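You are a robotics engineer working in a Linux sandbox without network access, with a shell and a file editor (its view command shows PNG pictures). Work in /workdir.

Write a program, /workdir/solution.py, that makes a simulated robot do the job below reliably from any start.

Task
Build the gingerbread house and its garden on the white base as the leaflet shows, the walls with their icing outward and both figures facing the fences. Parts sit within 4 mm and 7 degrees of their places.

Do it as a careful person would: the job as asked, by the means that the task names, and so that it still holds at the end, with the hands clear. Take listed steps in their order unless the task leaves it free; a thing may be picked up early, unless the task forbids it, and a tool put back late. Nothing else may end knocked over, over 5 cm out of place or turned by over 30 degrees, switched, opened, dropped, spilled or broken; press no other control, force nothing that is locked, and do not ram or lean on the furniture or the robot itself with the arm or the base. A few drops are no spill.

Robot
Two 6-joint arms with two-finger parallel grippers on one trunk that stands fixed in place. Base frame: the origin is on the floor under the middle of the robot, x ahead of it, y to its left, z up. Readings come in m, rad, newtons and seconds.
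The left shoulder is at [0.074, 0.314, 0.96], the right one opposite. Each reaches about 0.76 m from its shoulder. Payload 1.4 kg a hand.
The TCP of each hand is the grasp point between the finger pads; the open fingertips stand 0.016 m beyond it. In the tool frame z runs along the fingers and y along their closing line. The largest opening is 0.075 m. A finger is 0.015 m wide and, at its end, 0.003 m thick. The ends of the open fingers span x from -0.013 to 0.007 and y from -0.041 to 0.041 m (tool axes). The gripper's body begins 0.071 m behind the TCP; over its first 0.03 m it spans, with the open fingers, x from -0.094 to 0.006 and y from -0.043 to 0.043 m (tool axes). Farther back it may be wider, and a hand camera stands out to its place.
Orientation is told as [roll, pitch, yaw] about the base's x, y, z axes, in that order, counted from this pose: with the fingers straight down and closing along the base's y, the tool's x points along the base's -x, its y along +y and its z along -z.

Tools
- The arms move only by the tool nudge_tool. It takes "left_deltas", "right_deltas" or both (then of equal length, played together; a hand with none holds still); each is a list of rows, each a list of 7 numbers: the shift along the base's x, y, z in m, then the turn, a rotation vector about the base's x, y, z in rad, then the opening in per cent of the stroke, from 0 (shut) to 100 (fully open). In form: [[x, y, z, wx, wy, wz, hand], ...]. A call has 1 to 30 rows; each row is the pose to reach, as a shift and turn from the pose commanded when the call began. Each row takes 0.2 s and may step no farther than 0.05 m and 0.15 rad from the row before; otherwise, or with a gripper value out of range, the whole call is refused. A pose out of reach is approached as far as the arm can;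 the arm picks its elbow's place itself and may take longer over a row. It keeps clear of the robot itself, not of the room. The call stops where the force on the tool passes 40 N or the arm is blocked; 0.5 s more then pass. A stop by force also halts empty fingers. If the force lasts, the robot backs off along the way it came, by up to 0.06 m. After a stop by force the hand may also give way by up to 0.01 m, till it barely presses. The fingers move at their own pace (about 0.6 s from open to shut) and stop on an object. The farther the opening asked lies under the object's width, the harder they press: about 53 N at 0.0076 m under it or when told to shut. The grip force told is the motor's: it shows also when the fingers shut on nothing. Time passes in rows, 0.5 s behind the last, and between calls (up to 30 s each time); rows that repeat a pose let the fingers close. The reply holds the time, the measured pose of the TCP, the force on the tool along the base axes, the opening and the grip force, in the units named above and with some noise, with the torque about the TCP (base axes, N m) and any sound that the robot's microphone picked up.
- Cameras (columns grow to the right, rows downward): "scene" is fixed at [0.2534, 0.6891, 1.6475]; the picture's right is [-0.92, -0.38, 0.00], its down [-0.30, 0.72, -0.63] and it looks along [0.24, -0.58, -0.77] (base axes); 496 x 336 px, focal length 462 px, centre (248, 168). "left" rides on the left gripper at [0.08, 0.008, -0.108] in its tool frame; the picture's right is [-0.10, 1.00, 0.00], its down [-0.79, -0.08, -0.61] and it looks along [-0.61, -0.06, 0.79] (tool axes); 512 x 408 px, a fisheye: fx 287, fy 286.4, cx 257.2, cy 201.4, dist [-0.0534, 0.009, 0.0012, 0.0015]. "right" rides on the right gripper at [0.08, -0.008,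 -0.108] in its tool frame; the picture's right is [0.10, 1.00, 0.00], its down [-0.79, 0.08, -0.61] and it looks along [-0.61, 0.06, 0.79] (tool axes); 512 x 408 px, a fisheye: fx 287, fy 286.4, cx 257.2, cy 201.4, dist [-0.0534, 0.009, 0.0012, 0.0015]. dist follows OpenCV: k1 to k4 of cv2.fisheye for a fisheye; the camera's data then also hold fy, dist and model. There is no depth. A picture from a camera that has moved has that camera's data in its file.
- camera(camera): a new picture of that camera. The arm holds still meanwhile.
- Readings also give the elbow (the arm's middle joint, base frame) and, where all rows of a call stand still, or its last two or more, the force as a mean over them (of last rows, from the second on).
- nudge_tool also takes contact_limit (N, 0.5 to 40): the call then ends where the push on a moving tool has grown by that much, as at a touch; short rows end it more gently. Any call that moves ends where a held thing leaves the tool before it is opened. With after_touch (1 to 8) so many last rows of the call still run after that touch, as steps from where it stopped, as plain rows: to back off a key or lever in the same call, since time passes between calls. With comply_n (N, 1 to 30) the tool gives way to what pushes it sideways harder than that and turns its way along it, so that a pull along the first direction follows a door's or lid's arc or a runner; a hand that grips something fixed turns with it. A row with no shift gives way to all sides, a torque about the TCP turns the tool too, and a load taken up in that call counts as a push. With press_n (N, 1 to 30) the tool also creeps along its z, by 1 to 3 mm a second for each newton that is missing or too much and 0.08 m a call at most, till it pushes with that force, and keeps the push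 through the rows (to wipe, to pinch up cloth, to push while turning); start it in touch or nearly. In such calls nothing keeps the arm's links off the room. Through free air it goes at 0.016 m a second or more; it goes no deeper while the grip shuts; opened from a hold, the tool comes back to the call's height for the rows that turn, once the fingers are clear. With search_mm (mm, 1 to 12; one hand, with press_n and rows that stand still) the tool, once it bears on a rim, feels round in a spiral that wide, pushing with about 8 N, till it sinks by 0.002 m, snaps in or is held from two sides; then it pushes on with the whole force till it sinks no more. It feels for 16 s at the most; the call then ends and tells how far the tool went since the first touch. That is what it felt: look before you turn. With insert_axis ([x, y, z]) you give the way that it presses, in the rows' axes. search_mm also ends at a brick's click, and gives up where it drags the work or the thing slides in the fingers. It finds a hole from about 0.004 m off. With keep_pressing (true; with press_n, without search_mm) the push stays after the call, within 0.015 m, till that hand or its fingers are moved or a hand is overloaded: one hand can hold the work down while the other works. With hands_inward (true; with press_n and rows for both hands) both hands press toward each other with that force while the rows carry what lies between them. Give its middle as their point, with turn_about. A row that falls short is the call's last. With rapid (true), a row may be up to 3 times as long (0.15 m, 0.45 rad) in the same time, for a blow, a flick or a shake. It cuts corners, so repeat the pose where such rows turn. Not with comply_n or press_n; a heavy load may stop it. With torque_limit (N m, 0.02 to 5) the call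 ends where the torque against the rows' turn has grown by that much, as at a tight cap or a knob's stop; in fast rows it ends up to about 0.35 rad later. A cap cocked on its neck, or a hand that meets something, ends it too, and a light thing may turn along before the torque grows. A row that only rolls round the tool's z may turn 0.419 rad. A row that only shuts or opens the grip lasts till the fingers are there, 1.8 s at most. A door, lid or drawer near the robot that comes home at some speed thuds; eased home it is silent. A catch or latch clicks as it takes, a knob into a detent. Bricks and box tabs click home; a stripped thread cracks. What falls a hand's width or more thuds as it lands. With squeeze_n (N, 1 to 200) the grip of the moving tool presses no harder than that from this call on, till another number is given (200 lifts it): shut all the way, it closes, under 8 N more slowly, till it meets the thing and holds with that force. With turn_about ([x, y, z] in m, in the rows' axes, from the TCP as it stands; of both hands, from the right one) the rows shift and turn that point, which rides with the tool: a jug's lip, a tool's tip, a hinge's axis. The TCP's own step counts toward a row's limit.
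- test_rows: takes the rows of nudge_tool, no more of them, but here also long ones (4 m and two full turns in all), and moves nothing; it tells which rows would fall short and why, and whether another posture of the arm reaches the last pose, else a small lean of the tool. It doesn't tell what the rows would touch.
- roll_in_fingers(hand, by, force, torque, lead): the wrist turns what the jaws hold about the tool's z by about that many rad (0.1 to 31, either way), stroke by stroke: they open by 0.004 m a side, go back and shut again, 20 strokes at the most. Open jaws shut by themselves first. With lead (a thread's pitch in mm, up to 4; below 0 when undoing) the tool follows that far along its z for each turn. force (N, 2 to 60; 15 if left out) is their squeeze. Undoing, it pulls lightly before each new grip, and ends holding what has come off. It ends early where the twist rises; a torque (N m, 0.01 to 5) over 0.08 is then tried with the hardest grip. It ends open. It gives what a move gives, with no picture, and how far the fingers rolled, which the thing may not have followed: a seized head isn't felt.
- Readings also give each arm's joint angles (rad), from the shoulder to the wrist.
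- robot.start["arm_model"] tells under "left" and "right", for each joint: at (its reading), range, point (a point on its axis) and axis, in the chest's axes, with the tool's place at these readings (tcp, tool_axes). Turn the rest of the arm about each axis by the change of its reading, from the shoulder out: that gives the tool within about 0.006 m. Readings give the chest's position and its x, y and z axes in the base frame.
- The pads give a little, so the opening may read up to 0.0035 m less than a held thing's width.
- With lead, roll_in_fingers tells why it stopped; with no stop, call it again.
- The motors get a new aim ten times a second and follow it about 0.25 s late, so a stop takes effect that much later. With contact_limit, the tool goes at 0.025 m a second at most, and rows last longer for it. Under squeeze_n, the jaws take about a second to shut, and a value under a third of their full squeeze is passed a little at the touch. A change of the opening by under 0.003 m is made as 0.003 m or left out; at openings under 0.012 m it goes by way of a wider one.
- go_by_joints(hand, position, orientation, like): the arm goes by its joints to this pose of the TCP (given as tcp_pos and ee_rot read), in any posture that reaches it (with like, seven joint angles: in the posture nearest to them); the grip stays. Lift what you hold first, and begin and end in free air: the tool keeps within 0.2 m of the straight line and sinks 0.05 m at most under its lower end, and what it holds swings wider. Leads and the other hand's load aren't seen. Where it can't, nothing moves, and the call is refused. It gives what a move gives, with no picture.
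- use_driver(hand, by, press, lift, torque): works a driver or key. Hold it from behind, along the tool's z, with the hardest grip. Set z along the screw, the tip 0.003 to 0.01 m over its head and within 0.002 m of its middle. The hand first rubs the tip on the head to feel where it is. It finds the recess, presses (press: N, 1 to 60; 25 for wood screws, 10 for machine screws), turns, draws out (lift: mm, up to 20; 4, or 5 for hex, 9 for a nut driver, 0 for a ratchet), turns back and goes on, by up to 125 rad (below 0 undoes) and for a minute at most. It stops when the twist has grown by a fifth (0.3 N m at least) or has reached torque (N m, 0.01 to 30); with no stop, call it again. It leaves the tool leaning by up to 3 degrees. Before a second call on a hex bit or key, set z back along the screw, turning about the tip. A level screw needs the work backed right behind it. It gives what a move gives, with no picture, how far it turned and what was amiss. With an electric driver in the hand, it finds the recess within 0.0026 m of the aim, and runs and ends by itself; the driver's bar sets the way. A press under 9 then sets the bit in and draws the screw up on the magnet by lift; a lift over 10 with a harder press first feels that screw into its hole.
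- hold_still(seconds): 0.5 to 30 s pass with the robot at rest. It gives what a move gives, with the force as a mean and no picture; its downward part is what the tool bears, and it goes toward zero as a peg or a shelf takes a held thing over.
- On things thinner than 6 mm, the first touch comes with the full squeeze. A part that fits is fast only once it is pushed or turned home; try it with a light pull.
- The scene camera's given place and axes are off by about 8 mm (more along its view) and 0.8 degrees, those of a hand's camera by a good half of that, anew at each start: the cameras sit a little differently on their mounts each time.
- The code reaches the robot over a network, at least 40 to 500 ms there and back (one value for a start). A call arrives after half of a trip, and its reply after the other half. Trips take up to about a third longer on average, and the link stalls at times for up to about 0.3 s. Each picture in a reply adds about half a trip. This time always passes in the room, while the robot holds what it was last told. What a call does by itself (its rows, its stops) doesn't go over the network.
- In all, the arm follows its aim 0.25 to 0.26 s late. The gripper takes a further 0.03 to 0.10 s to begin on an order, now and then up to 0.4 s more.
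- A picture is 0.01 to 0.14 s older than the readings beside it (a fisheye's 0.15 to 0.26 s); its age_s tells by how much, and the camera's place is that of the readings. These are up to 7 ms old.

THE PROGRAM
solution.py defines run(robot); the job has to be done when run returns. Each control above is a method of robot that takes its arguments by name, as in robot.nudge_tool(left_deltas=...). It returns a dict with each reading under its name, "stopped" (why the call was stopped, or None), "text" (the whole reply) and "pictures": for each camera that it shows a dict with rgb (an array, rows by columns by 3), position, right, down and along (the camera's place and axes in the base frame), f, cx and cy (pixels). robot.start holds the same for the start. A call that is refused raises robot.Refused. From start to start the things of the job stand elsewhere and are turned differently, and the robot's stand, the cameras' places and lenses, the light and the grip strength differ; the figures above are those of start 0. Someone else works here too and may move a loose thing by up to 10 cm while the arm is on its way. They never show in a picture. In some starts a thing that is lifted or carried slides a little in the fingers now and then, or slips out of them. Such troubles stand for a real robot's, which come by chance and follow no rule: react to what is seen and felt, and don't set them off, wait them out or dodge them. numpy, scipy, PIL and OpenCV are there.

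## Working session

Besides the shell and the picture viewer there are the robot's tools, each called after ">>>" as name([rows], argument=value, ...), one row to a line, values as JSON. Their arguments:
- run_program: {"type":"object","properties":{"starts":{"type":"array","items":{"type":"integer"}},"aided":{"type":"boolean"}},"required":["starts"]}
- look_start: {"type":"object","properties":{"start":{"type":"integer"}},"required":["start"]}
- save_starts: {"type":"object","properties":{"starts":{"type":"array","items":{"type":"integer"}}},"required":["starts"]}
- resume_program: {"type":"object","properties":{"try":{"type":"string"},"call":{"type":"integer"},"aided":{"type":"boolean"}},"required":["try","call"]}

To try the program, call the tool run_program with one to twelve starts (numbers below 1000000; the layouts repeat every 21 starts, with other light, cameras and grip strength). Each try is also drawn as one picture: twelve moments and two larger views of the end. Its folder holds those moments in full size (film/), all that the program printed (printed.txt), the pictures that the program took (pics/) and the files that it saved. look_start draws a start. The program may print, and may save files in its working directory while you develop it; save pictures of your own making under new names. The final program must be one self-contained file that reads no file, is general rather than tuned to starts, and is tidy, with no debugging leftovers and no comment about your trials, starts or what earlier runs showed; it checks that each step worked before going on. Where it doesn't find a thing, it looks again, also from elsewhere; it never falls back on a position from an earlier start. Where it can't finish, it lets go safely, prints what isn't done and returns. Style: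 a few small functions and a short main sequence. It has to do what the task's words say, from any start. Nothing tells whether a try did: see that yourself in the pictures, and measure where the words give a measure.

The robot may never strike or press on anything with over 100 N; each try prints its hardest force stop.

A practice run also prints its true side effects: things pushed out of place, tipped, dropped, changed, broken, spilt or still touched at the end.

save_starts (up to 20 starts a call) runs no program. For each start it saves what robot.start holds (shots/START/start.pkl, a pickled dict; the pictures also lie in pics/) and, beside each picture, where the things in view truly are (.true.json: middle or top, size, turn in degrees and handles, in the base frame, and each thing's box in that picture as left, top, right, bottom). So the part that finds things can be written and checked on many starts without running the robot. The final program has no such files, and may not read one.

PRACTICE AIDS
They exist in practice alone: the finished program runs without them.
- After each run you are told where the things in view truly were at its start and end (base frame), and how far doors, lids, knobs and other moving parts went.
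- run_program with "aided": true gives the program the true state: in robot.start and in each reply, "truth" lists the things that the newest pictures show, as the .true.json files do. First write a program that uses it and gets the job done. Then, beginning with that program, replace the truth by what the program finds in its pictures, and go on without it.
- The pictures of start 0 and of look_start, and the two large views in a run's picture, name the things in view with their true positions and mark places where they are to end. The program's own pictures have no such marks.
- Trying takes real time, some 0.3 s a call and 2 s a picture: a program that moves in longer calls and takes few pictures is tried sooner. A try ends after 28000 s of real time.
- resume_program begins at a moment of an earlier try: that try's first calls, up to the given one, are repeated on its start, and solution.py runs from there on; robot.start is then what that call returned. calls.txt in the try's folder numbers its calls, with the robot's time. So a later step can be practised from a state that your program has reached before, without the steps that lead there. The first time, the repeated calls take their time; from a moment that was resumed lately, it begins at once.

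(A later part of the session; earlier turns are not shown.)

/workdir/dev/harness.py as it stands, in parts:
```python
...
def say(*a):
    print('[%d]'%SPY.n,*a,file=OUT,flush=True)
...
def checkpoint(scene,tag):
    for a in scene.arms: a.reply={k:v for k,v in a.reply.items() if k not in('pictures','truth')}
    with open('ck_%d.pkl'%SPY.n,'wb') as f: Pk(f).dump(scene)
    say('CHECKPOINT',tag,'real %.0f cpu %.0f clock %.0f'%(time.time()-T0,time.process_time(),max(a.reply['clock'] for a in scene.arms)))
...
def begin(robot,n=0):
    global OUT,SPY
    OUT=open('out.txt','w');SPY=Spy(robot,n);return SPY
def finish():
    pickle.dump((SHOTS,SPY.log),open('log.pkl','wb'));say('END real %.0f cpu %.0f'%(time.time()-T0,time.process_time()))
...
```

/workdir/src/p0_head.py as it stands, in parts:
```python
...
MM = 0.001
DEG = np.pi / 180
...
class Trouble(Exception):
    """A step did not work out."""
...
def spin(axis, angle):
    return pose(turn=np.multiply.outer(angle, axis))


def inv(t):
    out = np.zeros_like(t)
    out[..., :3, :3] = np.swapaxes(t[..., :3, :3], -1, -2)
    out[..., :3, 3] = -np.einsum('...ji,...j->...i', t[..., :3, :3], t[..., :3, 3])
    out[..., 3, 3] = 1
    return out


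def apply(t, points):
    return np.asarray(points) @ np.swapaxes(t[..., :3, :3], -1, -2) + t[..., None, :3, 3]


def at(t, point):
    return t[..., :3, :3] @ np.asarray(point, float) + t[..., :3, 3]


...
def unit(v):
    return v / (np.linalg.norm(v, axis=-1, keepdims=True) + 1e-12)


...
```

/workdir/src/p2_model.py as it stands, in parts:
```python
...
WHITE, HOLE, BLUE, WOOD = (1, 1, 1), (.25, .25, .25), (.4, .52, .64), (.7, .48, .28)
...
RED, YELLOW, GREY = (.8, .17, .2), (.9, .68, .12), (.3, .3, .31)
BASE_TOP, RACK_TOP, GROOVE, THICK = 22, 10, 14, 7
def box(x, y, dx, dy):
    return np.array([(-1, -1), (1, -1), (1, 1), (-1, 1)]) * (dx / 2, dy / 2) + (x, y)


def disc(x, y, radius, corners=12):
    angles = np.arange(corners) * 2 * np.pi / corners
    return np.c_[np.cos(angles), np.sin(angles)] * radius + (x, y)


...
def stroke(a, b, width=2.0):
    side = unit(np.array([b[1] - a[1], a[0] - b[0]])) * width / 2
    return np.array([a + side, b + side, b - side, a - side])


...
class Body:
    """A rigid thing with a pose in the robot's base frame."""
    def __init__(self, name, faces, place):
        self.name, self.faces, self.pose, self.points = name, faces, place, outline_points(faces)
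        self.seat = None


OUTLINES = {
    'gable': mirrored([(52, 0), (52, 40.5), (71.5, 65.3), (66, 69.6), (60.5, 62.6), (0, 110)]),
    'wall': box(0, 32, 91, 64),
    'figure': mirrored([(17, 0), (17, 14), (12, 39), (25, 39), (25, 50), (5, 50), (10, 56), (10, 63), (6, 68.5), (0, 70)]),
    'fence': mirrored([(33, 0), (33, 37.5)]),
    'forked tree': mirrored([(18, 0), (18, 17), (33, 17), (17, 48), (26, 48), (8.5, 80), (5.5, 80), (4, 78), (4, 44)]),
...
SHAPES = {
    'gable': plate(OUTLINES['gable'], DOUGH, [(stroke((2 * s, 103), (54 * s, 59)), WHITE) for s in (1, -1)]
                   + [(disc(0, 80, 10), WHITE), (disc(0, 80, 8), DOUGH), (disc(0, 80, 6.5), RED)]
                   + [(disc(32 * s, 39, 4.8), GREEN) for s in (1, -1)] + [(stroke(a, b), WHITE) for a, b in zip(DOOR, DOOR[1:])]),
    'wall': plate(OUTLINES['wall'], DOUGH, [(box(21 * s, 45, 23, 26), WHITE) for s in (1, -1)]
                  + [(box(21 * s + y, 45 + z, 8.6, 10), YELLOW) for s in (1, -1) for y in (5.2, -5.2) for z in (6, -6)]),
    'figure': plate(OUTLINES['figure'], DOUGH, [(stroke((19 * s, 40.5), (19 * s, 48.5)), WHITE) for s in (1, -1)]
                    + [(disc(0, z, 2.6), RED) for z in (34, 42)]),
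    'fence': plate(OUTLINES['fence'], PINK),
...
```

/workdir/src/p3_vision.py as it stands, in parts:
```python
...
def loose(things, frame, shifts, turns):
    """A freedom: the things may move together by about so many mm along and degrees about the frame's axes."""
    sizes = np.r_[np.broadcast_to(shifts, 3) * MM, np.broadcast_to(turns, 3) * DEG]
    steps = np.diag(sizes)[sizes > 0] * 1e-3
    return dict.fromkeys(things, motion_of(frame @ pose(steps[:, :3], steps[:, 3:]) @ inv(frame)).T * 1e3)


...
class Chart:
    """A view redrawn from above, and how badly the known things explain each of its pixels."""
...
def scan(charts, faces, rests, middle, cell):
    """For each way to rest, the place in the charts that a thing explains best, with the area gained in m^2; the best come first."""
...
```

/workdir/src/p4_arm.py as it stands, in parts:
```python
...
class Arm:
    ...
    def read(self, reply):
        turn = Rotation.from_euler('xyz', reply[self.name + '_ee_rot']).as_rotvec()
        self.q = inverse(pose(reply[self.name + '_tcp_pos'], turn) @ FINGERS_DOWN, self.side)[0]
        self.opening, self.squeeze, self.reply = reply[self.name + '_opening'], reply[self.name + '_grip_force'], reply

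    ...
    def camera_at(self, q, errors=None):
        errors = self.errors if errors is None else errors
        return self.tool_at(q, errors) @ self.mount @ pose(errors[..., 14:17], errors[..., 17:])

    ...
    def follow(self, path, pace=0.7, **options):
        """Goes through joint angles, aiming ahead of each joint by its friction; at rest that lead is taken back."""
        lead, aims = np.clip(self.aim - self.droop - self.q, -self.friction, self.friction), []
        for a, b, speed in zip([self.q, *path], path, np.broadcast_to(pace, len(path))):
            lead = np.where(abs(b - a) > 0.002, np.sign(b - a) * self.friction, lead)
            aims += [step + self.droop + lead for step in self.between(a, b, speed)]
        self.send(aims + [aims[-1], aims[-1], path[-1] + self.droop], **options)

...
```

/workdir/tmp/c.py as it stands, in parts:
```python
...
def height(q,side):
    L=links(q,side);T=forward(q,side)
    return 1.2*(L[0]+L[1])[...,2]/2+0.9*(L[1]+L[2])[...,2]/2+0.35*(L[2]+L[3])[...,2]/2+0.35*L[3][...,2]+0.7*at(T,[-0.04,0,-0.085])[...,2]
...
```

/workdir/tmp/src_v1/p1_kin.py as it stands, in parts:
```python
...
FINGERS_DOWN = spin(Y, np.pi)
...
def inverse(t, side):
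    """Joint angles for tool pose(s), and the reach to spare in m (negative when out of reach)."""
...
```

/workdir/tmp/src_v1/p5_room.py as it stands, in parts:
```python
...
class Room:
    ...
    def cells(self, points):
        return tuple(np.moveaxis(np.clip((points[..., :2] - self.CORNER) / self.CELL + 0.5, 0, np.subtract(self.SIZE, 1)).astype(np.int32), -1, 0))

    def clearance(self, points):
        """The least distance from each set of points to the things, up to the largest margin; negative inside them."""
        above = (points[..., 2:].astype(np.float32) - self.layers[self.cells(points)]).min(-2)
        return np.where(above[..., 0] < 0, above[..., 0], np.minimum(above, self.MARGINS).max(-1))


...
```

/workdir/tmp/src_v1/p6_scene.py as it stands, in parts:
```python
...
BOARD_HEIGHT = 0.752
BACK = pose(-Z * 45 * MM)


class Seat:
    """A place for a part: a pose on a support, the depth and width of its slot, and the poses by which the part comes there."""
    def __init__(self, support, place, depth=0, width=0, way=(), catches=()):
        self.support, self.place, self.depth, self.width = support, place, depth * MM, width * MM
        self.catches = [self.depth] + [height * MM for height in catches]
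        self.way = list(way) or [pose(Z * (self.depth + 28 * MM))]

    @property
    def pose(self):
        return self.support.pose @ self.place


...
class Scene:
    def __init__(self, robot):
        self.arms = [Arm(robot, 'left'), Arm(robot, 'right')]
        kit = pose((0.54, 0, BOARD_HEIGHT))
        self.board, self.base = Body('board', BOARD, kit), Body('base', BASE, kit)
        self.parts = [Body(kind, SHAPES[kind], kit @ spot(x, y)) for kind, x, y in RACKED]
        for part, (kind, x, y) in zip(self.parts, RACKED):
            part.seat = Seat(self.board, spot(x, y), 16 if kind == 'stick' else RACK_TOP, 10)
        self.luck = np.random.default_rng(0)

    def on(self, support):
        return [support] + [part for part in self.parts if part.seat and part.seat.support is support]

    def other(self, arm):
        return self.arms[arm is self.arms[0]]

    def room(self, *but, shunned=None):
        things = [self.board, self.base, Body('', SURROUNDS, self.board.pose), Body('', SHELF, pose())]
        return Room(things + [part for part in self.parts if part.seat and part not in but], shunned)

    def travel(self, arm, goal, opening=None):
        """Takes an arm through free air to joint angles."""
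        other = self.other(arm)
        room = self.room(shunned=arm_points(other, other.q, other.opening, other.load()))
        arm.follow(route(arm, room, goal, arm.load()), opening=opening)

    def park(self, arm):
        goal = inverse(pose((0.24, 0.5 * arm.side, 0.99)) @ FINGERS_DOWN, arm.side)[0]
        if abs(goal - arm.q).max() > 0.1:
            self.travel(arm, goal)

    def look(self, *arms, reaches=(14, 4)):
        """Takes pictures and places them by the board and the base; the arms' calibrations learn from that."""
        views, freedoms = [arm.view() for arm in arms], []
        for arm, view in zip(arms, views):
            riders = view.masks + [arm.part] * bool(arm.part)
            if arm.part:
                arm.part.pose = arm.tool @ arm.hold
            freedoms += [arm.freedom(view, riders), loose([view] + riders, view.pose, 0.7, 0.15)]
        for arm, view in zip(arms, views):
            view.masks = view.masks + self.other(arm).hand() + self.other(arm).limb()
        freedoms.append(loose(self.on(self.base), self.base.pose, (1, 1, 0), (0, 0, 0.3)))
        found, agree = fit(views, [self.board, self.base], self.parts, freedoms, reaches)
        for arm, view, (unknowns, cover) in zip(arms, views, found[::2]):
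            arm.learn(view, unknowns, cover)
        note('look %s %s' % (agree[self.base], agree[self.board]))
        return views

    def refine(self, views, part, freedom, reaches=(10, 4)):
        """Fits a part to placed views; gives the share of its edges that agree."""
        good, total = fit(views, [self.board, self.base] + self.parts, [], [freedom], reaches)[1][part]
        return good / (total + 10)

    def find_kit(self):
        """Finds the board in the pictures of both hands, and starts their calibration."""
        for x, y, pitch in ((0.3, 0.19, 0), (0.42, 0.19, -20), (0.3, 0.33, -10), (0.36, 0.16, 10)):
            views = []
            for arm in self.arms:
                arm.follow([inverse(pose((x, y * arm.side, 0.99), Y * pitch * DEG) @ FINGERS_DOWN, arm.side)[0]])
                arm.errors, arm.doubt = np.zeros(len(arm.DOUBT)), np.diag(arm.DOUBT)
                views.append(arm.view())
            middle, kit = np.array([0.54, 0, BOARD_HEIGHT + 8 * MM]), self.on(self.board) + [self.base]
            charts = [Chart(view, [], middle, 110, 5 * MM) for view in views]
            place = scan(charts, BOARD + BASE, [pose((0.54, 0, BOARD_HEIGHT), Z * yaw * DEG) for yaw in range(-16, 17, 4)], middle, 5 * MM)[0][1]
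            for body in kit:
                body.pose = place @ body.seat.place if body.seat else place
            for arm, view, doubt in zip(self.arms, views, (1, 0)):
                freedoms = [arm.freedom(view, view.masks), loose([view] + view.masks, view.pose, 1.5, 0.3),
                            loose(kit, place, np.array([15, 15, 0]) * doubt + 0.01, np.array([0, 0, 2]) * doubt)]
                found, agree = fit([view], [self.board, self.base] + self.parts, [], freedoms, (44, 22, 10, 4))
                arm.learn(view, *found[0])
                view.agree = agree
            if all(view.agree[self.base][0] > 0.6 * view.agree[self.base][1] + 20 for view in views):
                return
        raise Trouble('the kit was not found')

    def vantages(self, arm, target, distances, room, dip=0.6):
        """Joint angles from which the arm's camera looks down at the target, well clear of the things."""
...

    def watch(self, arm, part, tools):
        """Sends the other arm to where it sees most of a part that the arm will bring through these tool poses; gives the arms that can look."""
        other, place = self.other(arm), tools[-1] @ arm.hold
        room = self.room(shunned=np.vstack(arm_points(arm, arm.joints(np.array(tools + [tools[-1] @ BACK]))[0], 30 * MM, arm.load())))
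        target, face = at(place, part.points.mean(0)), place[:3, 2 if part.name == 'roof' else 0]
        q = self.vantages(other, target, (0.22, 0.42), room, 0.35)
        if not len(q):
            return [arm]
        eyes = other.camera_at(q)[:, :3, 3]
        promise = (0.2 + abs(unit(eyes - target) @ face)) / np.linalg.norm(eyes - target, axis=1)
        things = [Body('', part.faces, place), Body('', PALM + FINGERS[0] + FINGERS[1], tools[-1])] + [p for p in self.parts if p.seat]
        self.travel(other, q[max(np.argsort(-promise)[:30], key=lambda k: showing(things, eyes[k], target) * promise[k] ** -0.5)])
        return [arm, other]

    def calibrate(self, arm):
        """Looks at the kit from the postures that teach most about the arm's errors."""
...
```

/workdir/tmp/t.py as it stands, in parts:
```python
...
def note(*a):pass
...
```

View /workdir/tmp/m.png

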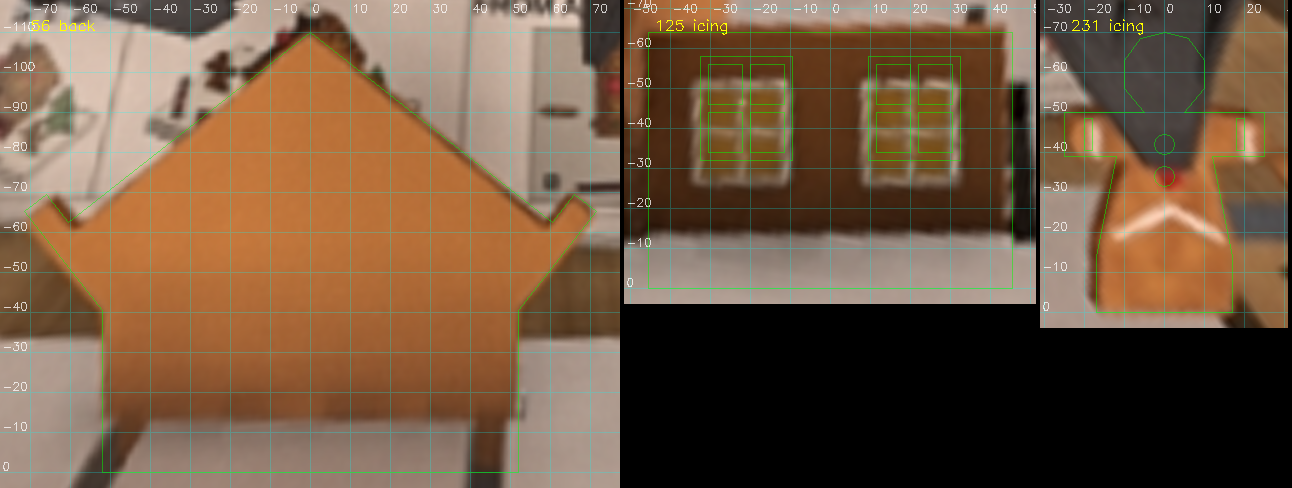

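```bash
cd /workdir; python3 - <<'E'
def sub(f,a,b):
    s=open(f).read();assert s.count(a)==1,(f,a,s.count(a));open(f,'w').write(s.replace(a,b))
f='src/p2_model.py'
sub(f,"(box(21 * s, 45, 23, 26), WHITE)","(box(21 * s, 39.5, 24, 26), WHITE)")
sub(f,"box(21 * s + y, 45 + z, 8.6, 10)","box(21 * s + y, 39.5 + z, 9, 10)")
sub(f,"for y in (5.2, -5.2)","for y in (5.5, -5.5)")
sub(f,"""[(stroke((19 * s, 40.5), (19 * s, 48.5)), WHITE) for s in (1, -1)]
                    + [(disc(0, z, 2.6), RED) for z in (34, 42)]),""","""[(stroke((19 * s, 39.5), (19 * s, 48.5)), WHITE) for s in (1, -1)]
                    + [(stroke((0, 25.5), (13.5 * s, 18.5)), WHITE) for s in (1, -1)] + [(disc(0, z, 2.6), RED) for z in (33.5, 42)]),""")
sub(f,"""        self.seat = None
""","""        self.seat = None

    @property
    def middle(self):
        return at(self.pose, (self.points.min(0) + self.points.max(0)) / 2)
""")

f='src/p5_room.py'
sub(f,"""    def clearance(self""","""    def height(self, points):
        return self.layers[self.cells(points)][..., 0]

    def clearance(self""")

f='src/p6_scene.py'
sub(f,'''BACK = pose(-Z * 45 * MM)
''','''BACK, NOWHERE = pose(-Z * 45 * MM), pose(-Z)
''')
sub(f,'''        self.catches = [self.depth] + [height * MM for height in catches]
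        self.way = list(way) or [pose(Z * (self.depth + 28 * MM))]
''','''        self.catches, self.up = [height * MM for height in (depth, *catches) if height], place[2, :3]
        self.way = list(way) or [pose(self.up * (self.depth + 28 * MM))]
''')
sub(f,'''        self.luck = np''','''        self.parts += [Body(kind, SHAPES[kind], NOWHERE) for kind in ('roof', 'roof', 'chimney')]
        self.luck = np''')
sub(f,"def look(self, *arms, reaches=(14, 4)):","def look(self, *arms, reaches=(14, 4), slid=1):")
sub(f,"self.base.pose, (1, 1, 0), (0, 0, 0.3)))","self.base.pose, (slid, slid, 0), (0, 0, 0.3 * slid)))")
sub(f,'''    def watch(self''','''    def inspect(self, place):
        """Pictures of a place from two sides, taken by the nearer arm."""
        arm, views = self.arms[int(place[1] < 0)], []
        self.park(self.other(arm))
        for far, dip in ((0.27, 0.65), (0.34, 0.45), (0.5, 0.3)):
            q = self.vantages(arm, place, (far - 0.09, far), self.room(), dip)
            if len(q) > 10:
                break
        else:
            return views
        sides = unit(arm.camera_at(q)[:, :3, 3] - place)
        first = np.argmax(sides[:, 2] - 0.1 * abs(q - arm.q).max(1))
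        for k in first, np.argmax(np.linalg.norm(sides - sides[first], axis=1) - 0.15 * abs(q - q[first]).max(1)):
            self.travel(arm, q[k], 40 * MM)
            views += self.look(arm)
        return views

    def watch(self''')
open('src/p6x_find.py','w').write('''

# ---------------------------------------------------------------- finding parts that lie loose

SWEEP = [(-20, -240), (-110, -40), (150, -150), (60, 40), (-80, 220), (90, 250), (-250, -200), (-260, 120), (0, -400), (0, 420)]
ON_ITS_SIDES = [spin(axis, turn * DEG) for axis in (X, Y) for turn in (90, -90)]
RESTS = {'roof': [pose()], 'chimney': [pose(), ON_ITS_SIDES[0], ON_ITS_SIDES[2], spin(X, np.pi)], 'stick': ON_ITS_SIDES[:1],
         **dict.fromkeys(OUTLINES, ON_ITS_SIDES[2:])}


def lying(part, place, step, rests=None):
    """Poses in which a part lies with its middle over a place, turned in steps of so many degrees."""
    poses = []
    for rest, yaw in itertools.product(rests or RESTS[part.name], range(0, 180 if part.name == 'roof' else 360, step)):
        points = apply(rest, part.points)
        poses.append(pose(place, Z * yaw * DEG) @ pose(-(points.min(0) + points.max(0) * (1, 1, 0)) / (2, 2, 1)) @ rest)
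    return poses


def guesses(scene, views, part, place, cells, cell, step):
    """Poses near a place in which the part would explain the views, the best first."""
    known = [scene.board, scene.base] + [other for other in scene.parts if other.seat]
    middle = place + Z * (20 if part.name == 'chimney' else 7) * MM
    return scan([Chart(view, known, middle, cells, cell) for view in views], part.faces, lying(part, place, step), middle, cell)


def identify(scene, views, part, place):
    """Fits a part that lies near a place in every likely way; gives the best share of agreeing edges and leaves it in that pose."""
    around = place + np.c_[disc(0, 0, 20 * MM, 8), np.zeros(8)]
    levels = [z for z in BOARD_HEIGHT + np.array([-12, 0, RACK_TOP, BASE_TOP]) * MM if abs(scene.room().height(around) - z).min() < 1.5 * MM]
    found = [item for z in levels for item in guesses(scene, views, part, np.r_[place[:2], z], 45, 2 * MM, 15)]
    best = (0, NOWHERE)
    for gain, part.pose in sorted(found, key=lambda item: -item[0])[:5]:
        tilt = 1 if part.name == 'chimney' else 5
        share = scene.refine(views, part, loose([part], pose(part.middle), (4, 4, tilt), (tilt, tilt, 6)), (14, 8, 4))
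        note('guess %.1f cm2 %.2f' % (gain * 1e4, share), inv(scene.board.pose) @ part.pose, part)
        best = max(best, (share, part.pose), key=lambda item: item[0])
    part.pose = best[1]
    return best[0]


def find(scene, part):
    """Looks for a part where it was last, then all over the board and round it."""
    places = [part.middle] * (part.pose is not NOWHERE) + [at(scene.board.pose, (x * MM, y * MM, 0)) for x, y in SWEEP]
    part.seat = None
    for place in places:
        for _ in range(2):
            place, part.pose = np.r_[place[:2], BOARD_HEIGHT], NOWHERE
            views = scene.inspect(place)
            if not views:
                break
            gain, part.pose = guesses(scene, views, part, place, 55, 4 * MM, 45)[0]
            moved, place = np.linalg.norm((part.middle - place)[:2]), part.middle
            note('scan %.1f cm2, %.0f mm off' % (gain * 1e4, moved / MM), inv(scene.board.pose) @ part.pose, part)
            if gain < 2e-4:
                break
            if moved < 0.09 and identify(scene, views, part, place) > 0.45:
                part.seat = Seat(scene.board, inv(scene.board.pose) @ part.pose)
                return
    part.pose = NOWHERE
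    raise Trouble(f'the {part.name} was not found')
''')
sub('src/p6_scene.py',"self.on(self.board) + [self.base]","self.on(self.board) + [self.base]")
E
cat > dev/m5.py <<'E'
def run(robot):
    robot=begin(robot)
    try:
        S=Scene(robot)
        for arm in S.arms: arm.follow([inverse(pose((0.24, 0.5 * arm.side, 0.99)) @ FINGERS_DOWN, arm.side)[0]])
        S.find_kit();note('kit',S.board.pose)
        for arm in S.arms:
            S.park(S.other(arm));S.calibrate(arm)
        checkpoint(S,'calibrated')
        for p in S.parts[11:]:
            try: find(S,p);note('FOUND '+p.name,inv(S.board.pose)@p.pose,p)
            except Trouble as e: say('TROUBLE',e)
        checkpoint(S,'found')
    except Exception: say(traceback.format_exc())
    finally: finish()
E
sed -i 's/for f in \[os.path.basename(f)\[:-3\] for f in sorted(glob.glob(.\/workdir\/src\/p\*.py.))\]/for f in [os.path.basename(f)[:-3] for f in sorted(glob.glob("\/workdir\/src\/p*.py"))]/' dev/base.py; mv src/p6x_find.py src/p6y.py; mv src/p6_scene.py src/p6a_scene.py; mv src/p6y.py src/p6b_find.py; ls src; dev/mk.sh dev/m5.py
```

```text
p0_head.py
p1_kin.py
p2_model.py
p3_vision.py
p4_arm.py
p5_room.py
p6a_scene.py
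p6b_find.py
p7_plan.py
p8_skills.py
```

>>> run_program(starts=[0,2,6,12], aided=true)

```text
start 0: the program ran to its end; ended at 384 s after 115 calls; force stops 0; side effects: none; picture: runs/030_start0/film.png
truly, at the start (base frame, m): gingerbread gable middle [0.685, 0.295, 0.807], turned -90.0 degrees; gingerbread wall middle [0.575, 0.295, 0.784], turned -90.0 degrees; gingerbread roof panel middle [0.555, -0.172, 0.764], turned 96.0 degrees; gingerbread figure middle [0.46, 0.337, 0.787], turned -90.0 degrees; wafer fence middle [0.43, 0.105, 0.772], turned -90.0 degrees; gingerbread gable middle [0.63, 0.295, 0.807], turned -90.0 degrees; gingerbread wall middle [0.52, 0.295, 0.784], turned -90.0 degrees; gingerbread roof panel middle [0.72, -0.196, 0.764], turned -44.0 degrees; gingerbread figure middle [0.46, 0.253, 0.787], turned -90.0 degrees; wafer fence middle [0.43, -0.005, 0.772], turned -90.0 degrees; chocolate chimney middle [0.469, 0.076, 0.772], turned 18.0 degrees; forked tree half middle [0.43, -0.115, 0.792], turned -90.0 degrees; pointed tree half middle [0.43, -0.218, 0.799], turned -90.0 degrees; peppermint stick middle [0.5, -0.235, 0.787], turned -90.0 degrees
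truly, at the end (base frame, m): gingerbread gable middle [0.685, 0.295, 0.807], turned -90.0 degrees; gingerbread wall middle [0.575, 0.295, 0.784], turned -90.0 degrees; gingerbread roof panel middle [0.525, -0.171, 0.764], turned 96.0 degrees; gingerbread figure middle [0.46, 0.337, 0.787], turned -90.0 degrees; wafer fence middle [0.43, 0.105, 0.772], turned -90.0 degrees; gingerbread gable middle [0.63, 0.295, 0.807], turned -90.0 degrees; gingerbread wall middle [0.52, 0.295, 0.784], turned -90.0 degrees; gingerbread roof panel middle [0.72, -0.196, 0.764], turned -44.0 degrees; gingerbread figure middle [0.46, 0.253, 0.787], turned -90.0 degrees; wafer fence middle [0.43, -0.005, 0.772], turned -90.0 degrees; chocolate chimney middle [0.469, 0.076, 0.772], turned 18.0 degrees; forked tree half middle [0.43, -0.115, 0.792], turned -90.0 degrees; pointed tree half middle [0.43, -0.218, 0.799], turned -90.0 degrees; peppermint stick middle [0.5, -0.235, 0.787], turned -90.0 degrees
truly, parts that move: linen top drawer slides from 0 (shut) to 230 (open) mm: -0 at the start, -0 to -0 on the way, -0 at the end

start 2: the program ran to its end; ended at 362 s after 102 calls; force stops 0; side effects: none; picture: runs/030_start2/film.png
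truly, at the start (base frame, m): gingerbread gable middle [0.535, 0.145, 0.807], turned -90.0 degrees; gingerbread wall middle [0.425, 0.145, 0.784], turned -90.0 degrees; gingerbread roof panel middle [0.437, -0.348, 0.764], turned 0.0 degrees; gingerbread figure middle [0.31, 0.187, 0.787], turned -90.0 degrees; wafer fence middle [0.28, -0.045, 0.772], turned -90.0 degrees; gingerbread gable middle [0.48, 0.145, 0.807], turned -90.0 degrees; gingerbread wall middle [0.37, 0.145, 0.784], turned -90.0 degrees; gingerbread roof panel middle [0.566, -0.368, 0.764], turned 151.0 degrees; gingerbread figure middle [0.31, 0.103, 0.787], turned -90.0 degrees; wafer fence middle [0.28, -0.155, 0.772], turned -90.0 degrees; chocolate chimney middle [0.635, -0.233, 0.755], turned 18.0 degrees; forked tree half middle [0.28, -0.265, 0.792], turned -90.0 degrees; pointed tree half middle [0.28, -0.368, 0.799], turned -90.0 degrees; peppermint stick middle [0.35, -0.385, 0.787], turned -90.0 degrees; pastry board middle [0.42, -0.1, 0.754], turned -90.0 degrees; grooved house base middle [0.46, -0.1, 0.763], turned -90.0 degrees
truly, at the end (base frame, m): gingerbread gable middle [0.535, 0.145, 0.807], turned -90.0 degrees; gingerbread wall middle [0.425, 0.145, 0.784], turned -90.0 degrees; gingerbread roof panel middle [0.437, -0.348, 0.764], turned 0.0 degrees; gingerbread figure middle [0.31, 0.187, 0.787], turned -90.0 degrees; wafer fence middle [0.28, -0.045, 0.772], turned -90.0 degrees; gingerbread gable middle [0.48, 0.145, 0.807], turned -90.0 degrees; gingerbread wall middle [0.37, 0.145, 0.784], turned -90.0 degrees; gingerbread roof panel middle [0.566, -0.368, 0.764], turned 151.0 degrees; gingerbread figure middle [0.31, 0.103, 0.787], turned -90.0 degrees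; wafer fence middle [0.28, -0.155, 0.772], turned -90.0 degrees; chocolate chimney middle [0.635, -0.233, 0.755], turned 18.0 degrees; forked tree half middle [0.28, -0.265, 0.792], turned -90.0 degrees; pointed tree half middle [0.28, -0.368, 0.799], turned -90.0 degrees; peppermint stick middle [0.35, -0.385, 0.787], turned -90.0 degrees
truly, parts that move: linen top drawer slides from 0 (shut) to 230 (open) mm: -0 at the start, -0 to -0 on the way, -0 at the end

start 6: the program ran to its end; ended at 284 s after 95 calls; force stops 0; side effects: none; picture: runs/030_start6/film.png
truly, at the start (base frame, m): gingerbread gable middle [0.535, 0.195, 0.807], turned -90.0 degrees; gingerbread wall middle [0.425, 0.195, 0.784], turned -90.0 degrees; gingerbread roof panel middle [0.437, -0.298, 0.764], turned 0.0 degrees; gingerbread figure middle [0.31, 0.237, 0.787], turned -90.0 degrees; wafer fence middle [0.28, 0.005, 0.772], turned -90.0 degrees; gingerbread gable middle [0.48, 0.195, 0.807], turned -90.0 degrees; gingerbread wall middle [0.37, 0.195, 0.784], turned -90.0 degrees; gingerbread roof panel middle [0.613, -0.324, 0.761], turned -176.0 degrees; gingerbread figure middle [0.31, 0.153, 0.787], turned -90.0 degrees; wafer fence middle [0.28, -0.105, 0.772], turned -90.0 degrees; chocolate chimney middle [0.531, -0.337, 0.772], turned 118.0 degrees; forked tree half middle [0.28, -0.215, 0.792], turned -90.0 degrees; pointed tree half middle [0.28, -0.318, 0.799], turned -90.0 degrees; peppermint stick middle [0.35, -0.335, 0.787], turned -90.0 degrees; pastry board middle [0.42, -0.05, 0.754], turned -90.0 degrees; grooved house base middle [0.46, -0.05, 0.763], turned -90.0 degrees
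truly, at the end (base frame, m): gingerbread gable middle [0.535, 0.195, 0.807], turned -90.0 degrees; gingerbread wall middle [0.425, 0.195, 0.784], turned -90.0 degrees; gingerbread roof panel middle [0.437, -0.298, 0.764], turned 0.0 degrees; gingerbread figure middle [0.31, 0.237, 0.787], turned -90.0 degrees; wafer fence middle [0.28, 0.005, 0.772], turned -90.0 degrees; gingerbread gable middle [0.48, 0.195, 0.807], turned -90.0 degrees; gingerbread wall middle [0.37, 0.195, 0.784], turned -90.0 degrees; gingerbread roof panel middle [0.613, -0.324, 0.761], turned -176.0 degrees; gingerbread figure middle [0.31, 0.153, 0.787], turned -90.0 degrees; wafer fence middle [0.28, -0.105, 0.772], turned -90.0 degrees; chocolate chimney middle [0.531, -0.337, 0.772], turned 118.0 degrees; forked tree half middle [0.28, -0.215, 0.792], turned -90.0 degrees; pointed tree half middle [0.28, -0.318, 0.799], turned -90.0 degrees; peppermint stick middle [0.35, -0.335, 0.787], turned -90.0 degrees; pastry board middle [0.42, -0.05, 0.754], turned -90.0 degrees; grooved house base middle [0.46, -0.05, 0.763], turned -90.0 degrees
truly, parts that move: linen top drawer slides from 0 (shut) to 230 (open) mm: -0 at the start, -0 to -0 on the way, -0 at the end

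start 12: the program ran to its end; ended at 263 s after 91 calls; force stops 0; side effects: none; picture: runs/030_start12/film.png
truly, at the start (base frame, m): gingerbread gable middle [0.635, 0.195, 0.807], turned -90.0 degrees; gingerbread wall middle [0.525, 0.195, 0.784], turned -90.0 degrees; gingerbread roof panel middle [0.537, -0.298, 0.764], turned 0.0 degrees; gingerbread figure middle [0.41, 0.237, 0.787], turned -90.0 degrees; wafer fence middle [0.38, 0.005, 0.772], turned -90.0 degrees; gingerbread gable middle [0.58, 0.195, 0.807], turned -90.0 degrees; gingerbread wall middle [0.47, 0.195, 0.784], turned -90.0 degrees; gingerbread roof panel middle [0.695, -0.353, 0.764], turned -94.0 degrees; gingerbread figure middle [0.41, 0.153, 0.787], turned -90.0 degrees; wafer fence middle [0.38, -0.105, 0.772], turned -90.0 degrees; chocolate chimney middle [0.734, -0.185, 0.753], turned -97.0 degrees; forked tree half middle [0.38, -0.215, 0.792], turned -90.0 degrees; pointed tree half middle [0.38, -0.318, 0.799], turned -90.0 degrees; peppermint stick middle [0.45, -0.335, 0.787], turned -90.0 degrees; pastry board middle [0.52, -0.05, 0.754], turned -90.0 degrees; grooved house base middle [0.56, -0.05, 0.763], turned -90.0 degrees
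truly, at the end (base frame, m): gingerbread gable middle [0.635, 0.195, 0.807], turned -90.0 degrees; gingerbread wall middle [0.525, 0.195, 0.784], turned -90.0 degrees; gingerbread roof panel middle [0.537, -0.298, 0.764], turned 0.0 degrees; gingerbread figure middle [0.41, 0.237, 0.787], turned -90.0 degrees; wafer fence middle [0.38, 0.005, 0.772], turned -90.0 degrees; gingerbread gable middle [0.58, 0.195, 0.807], turned -90.0 degrees; gingerbread wall middle [0.47, 0.195, 0.784], turned -90.0 degrees; gingerbread roof panel middle [0.695, -0.353, 0.764], turned -94.0 degrees; gingerbread figure middle [0.41, 0.153, 0.787], turned -90.0 degrees; wafer fence middle [0.38, -0.105, 0.772], turned -90.0 degrees; chocolate chimney middle [0.734, -0.185, 0.753], turned -97.0 degrees; forked tree half middle [0.38, -0.215, 0.792], turned -90.0 degrees; pointed tree half middle [0.38, -0.318, 0.799], turned -90.0 degrees; peppermint stick middle [0.45, -0.335, 0.787], turned -90.0 degrees
truly, parts that move: linen top drawer slides from 0 (shut) to 230 (open) mm: -0 at the start, -0 to -0 on the way, -0 at the end
```

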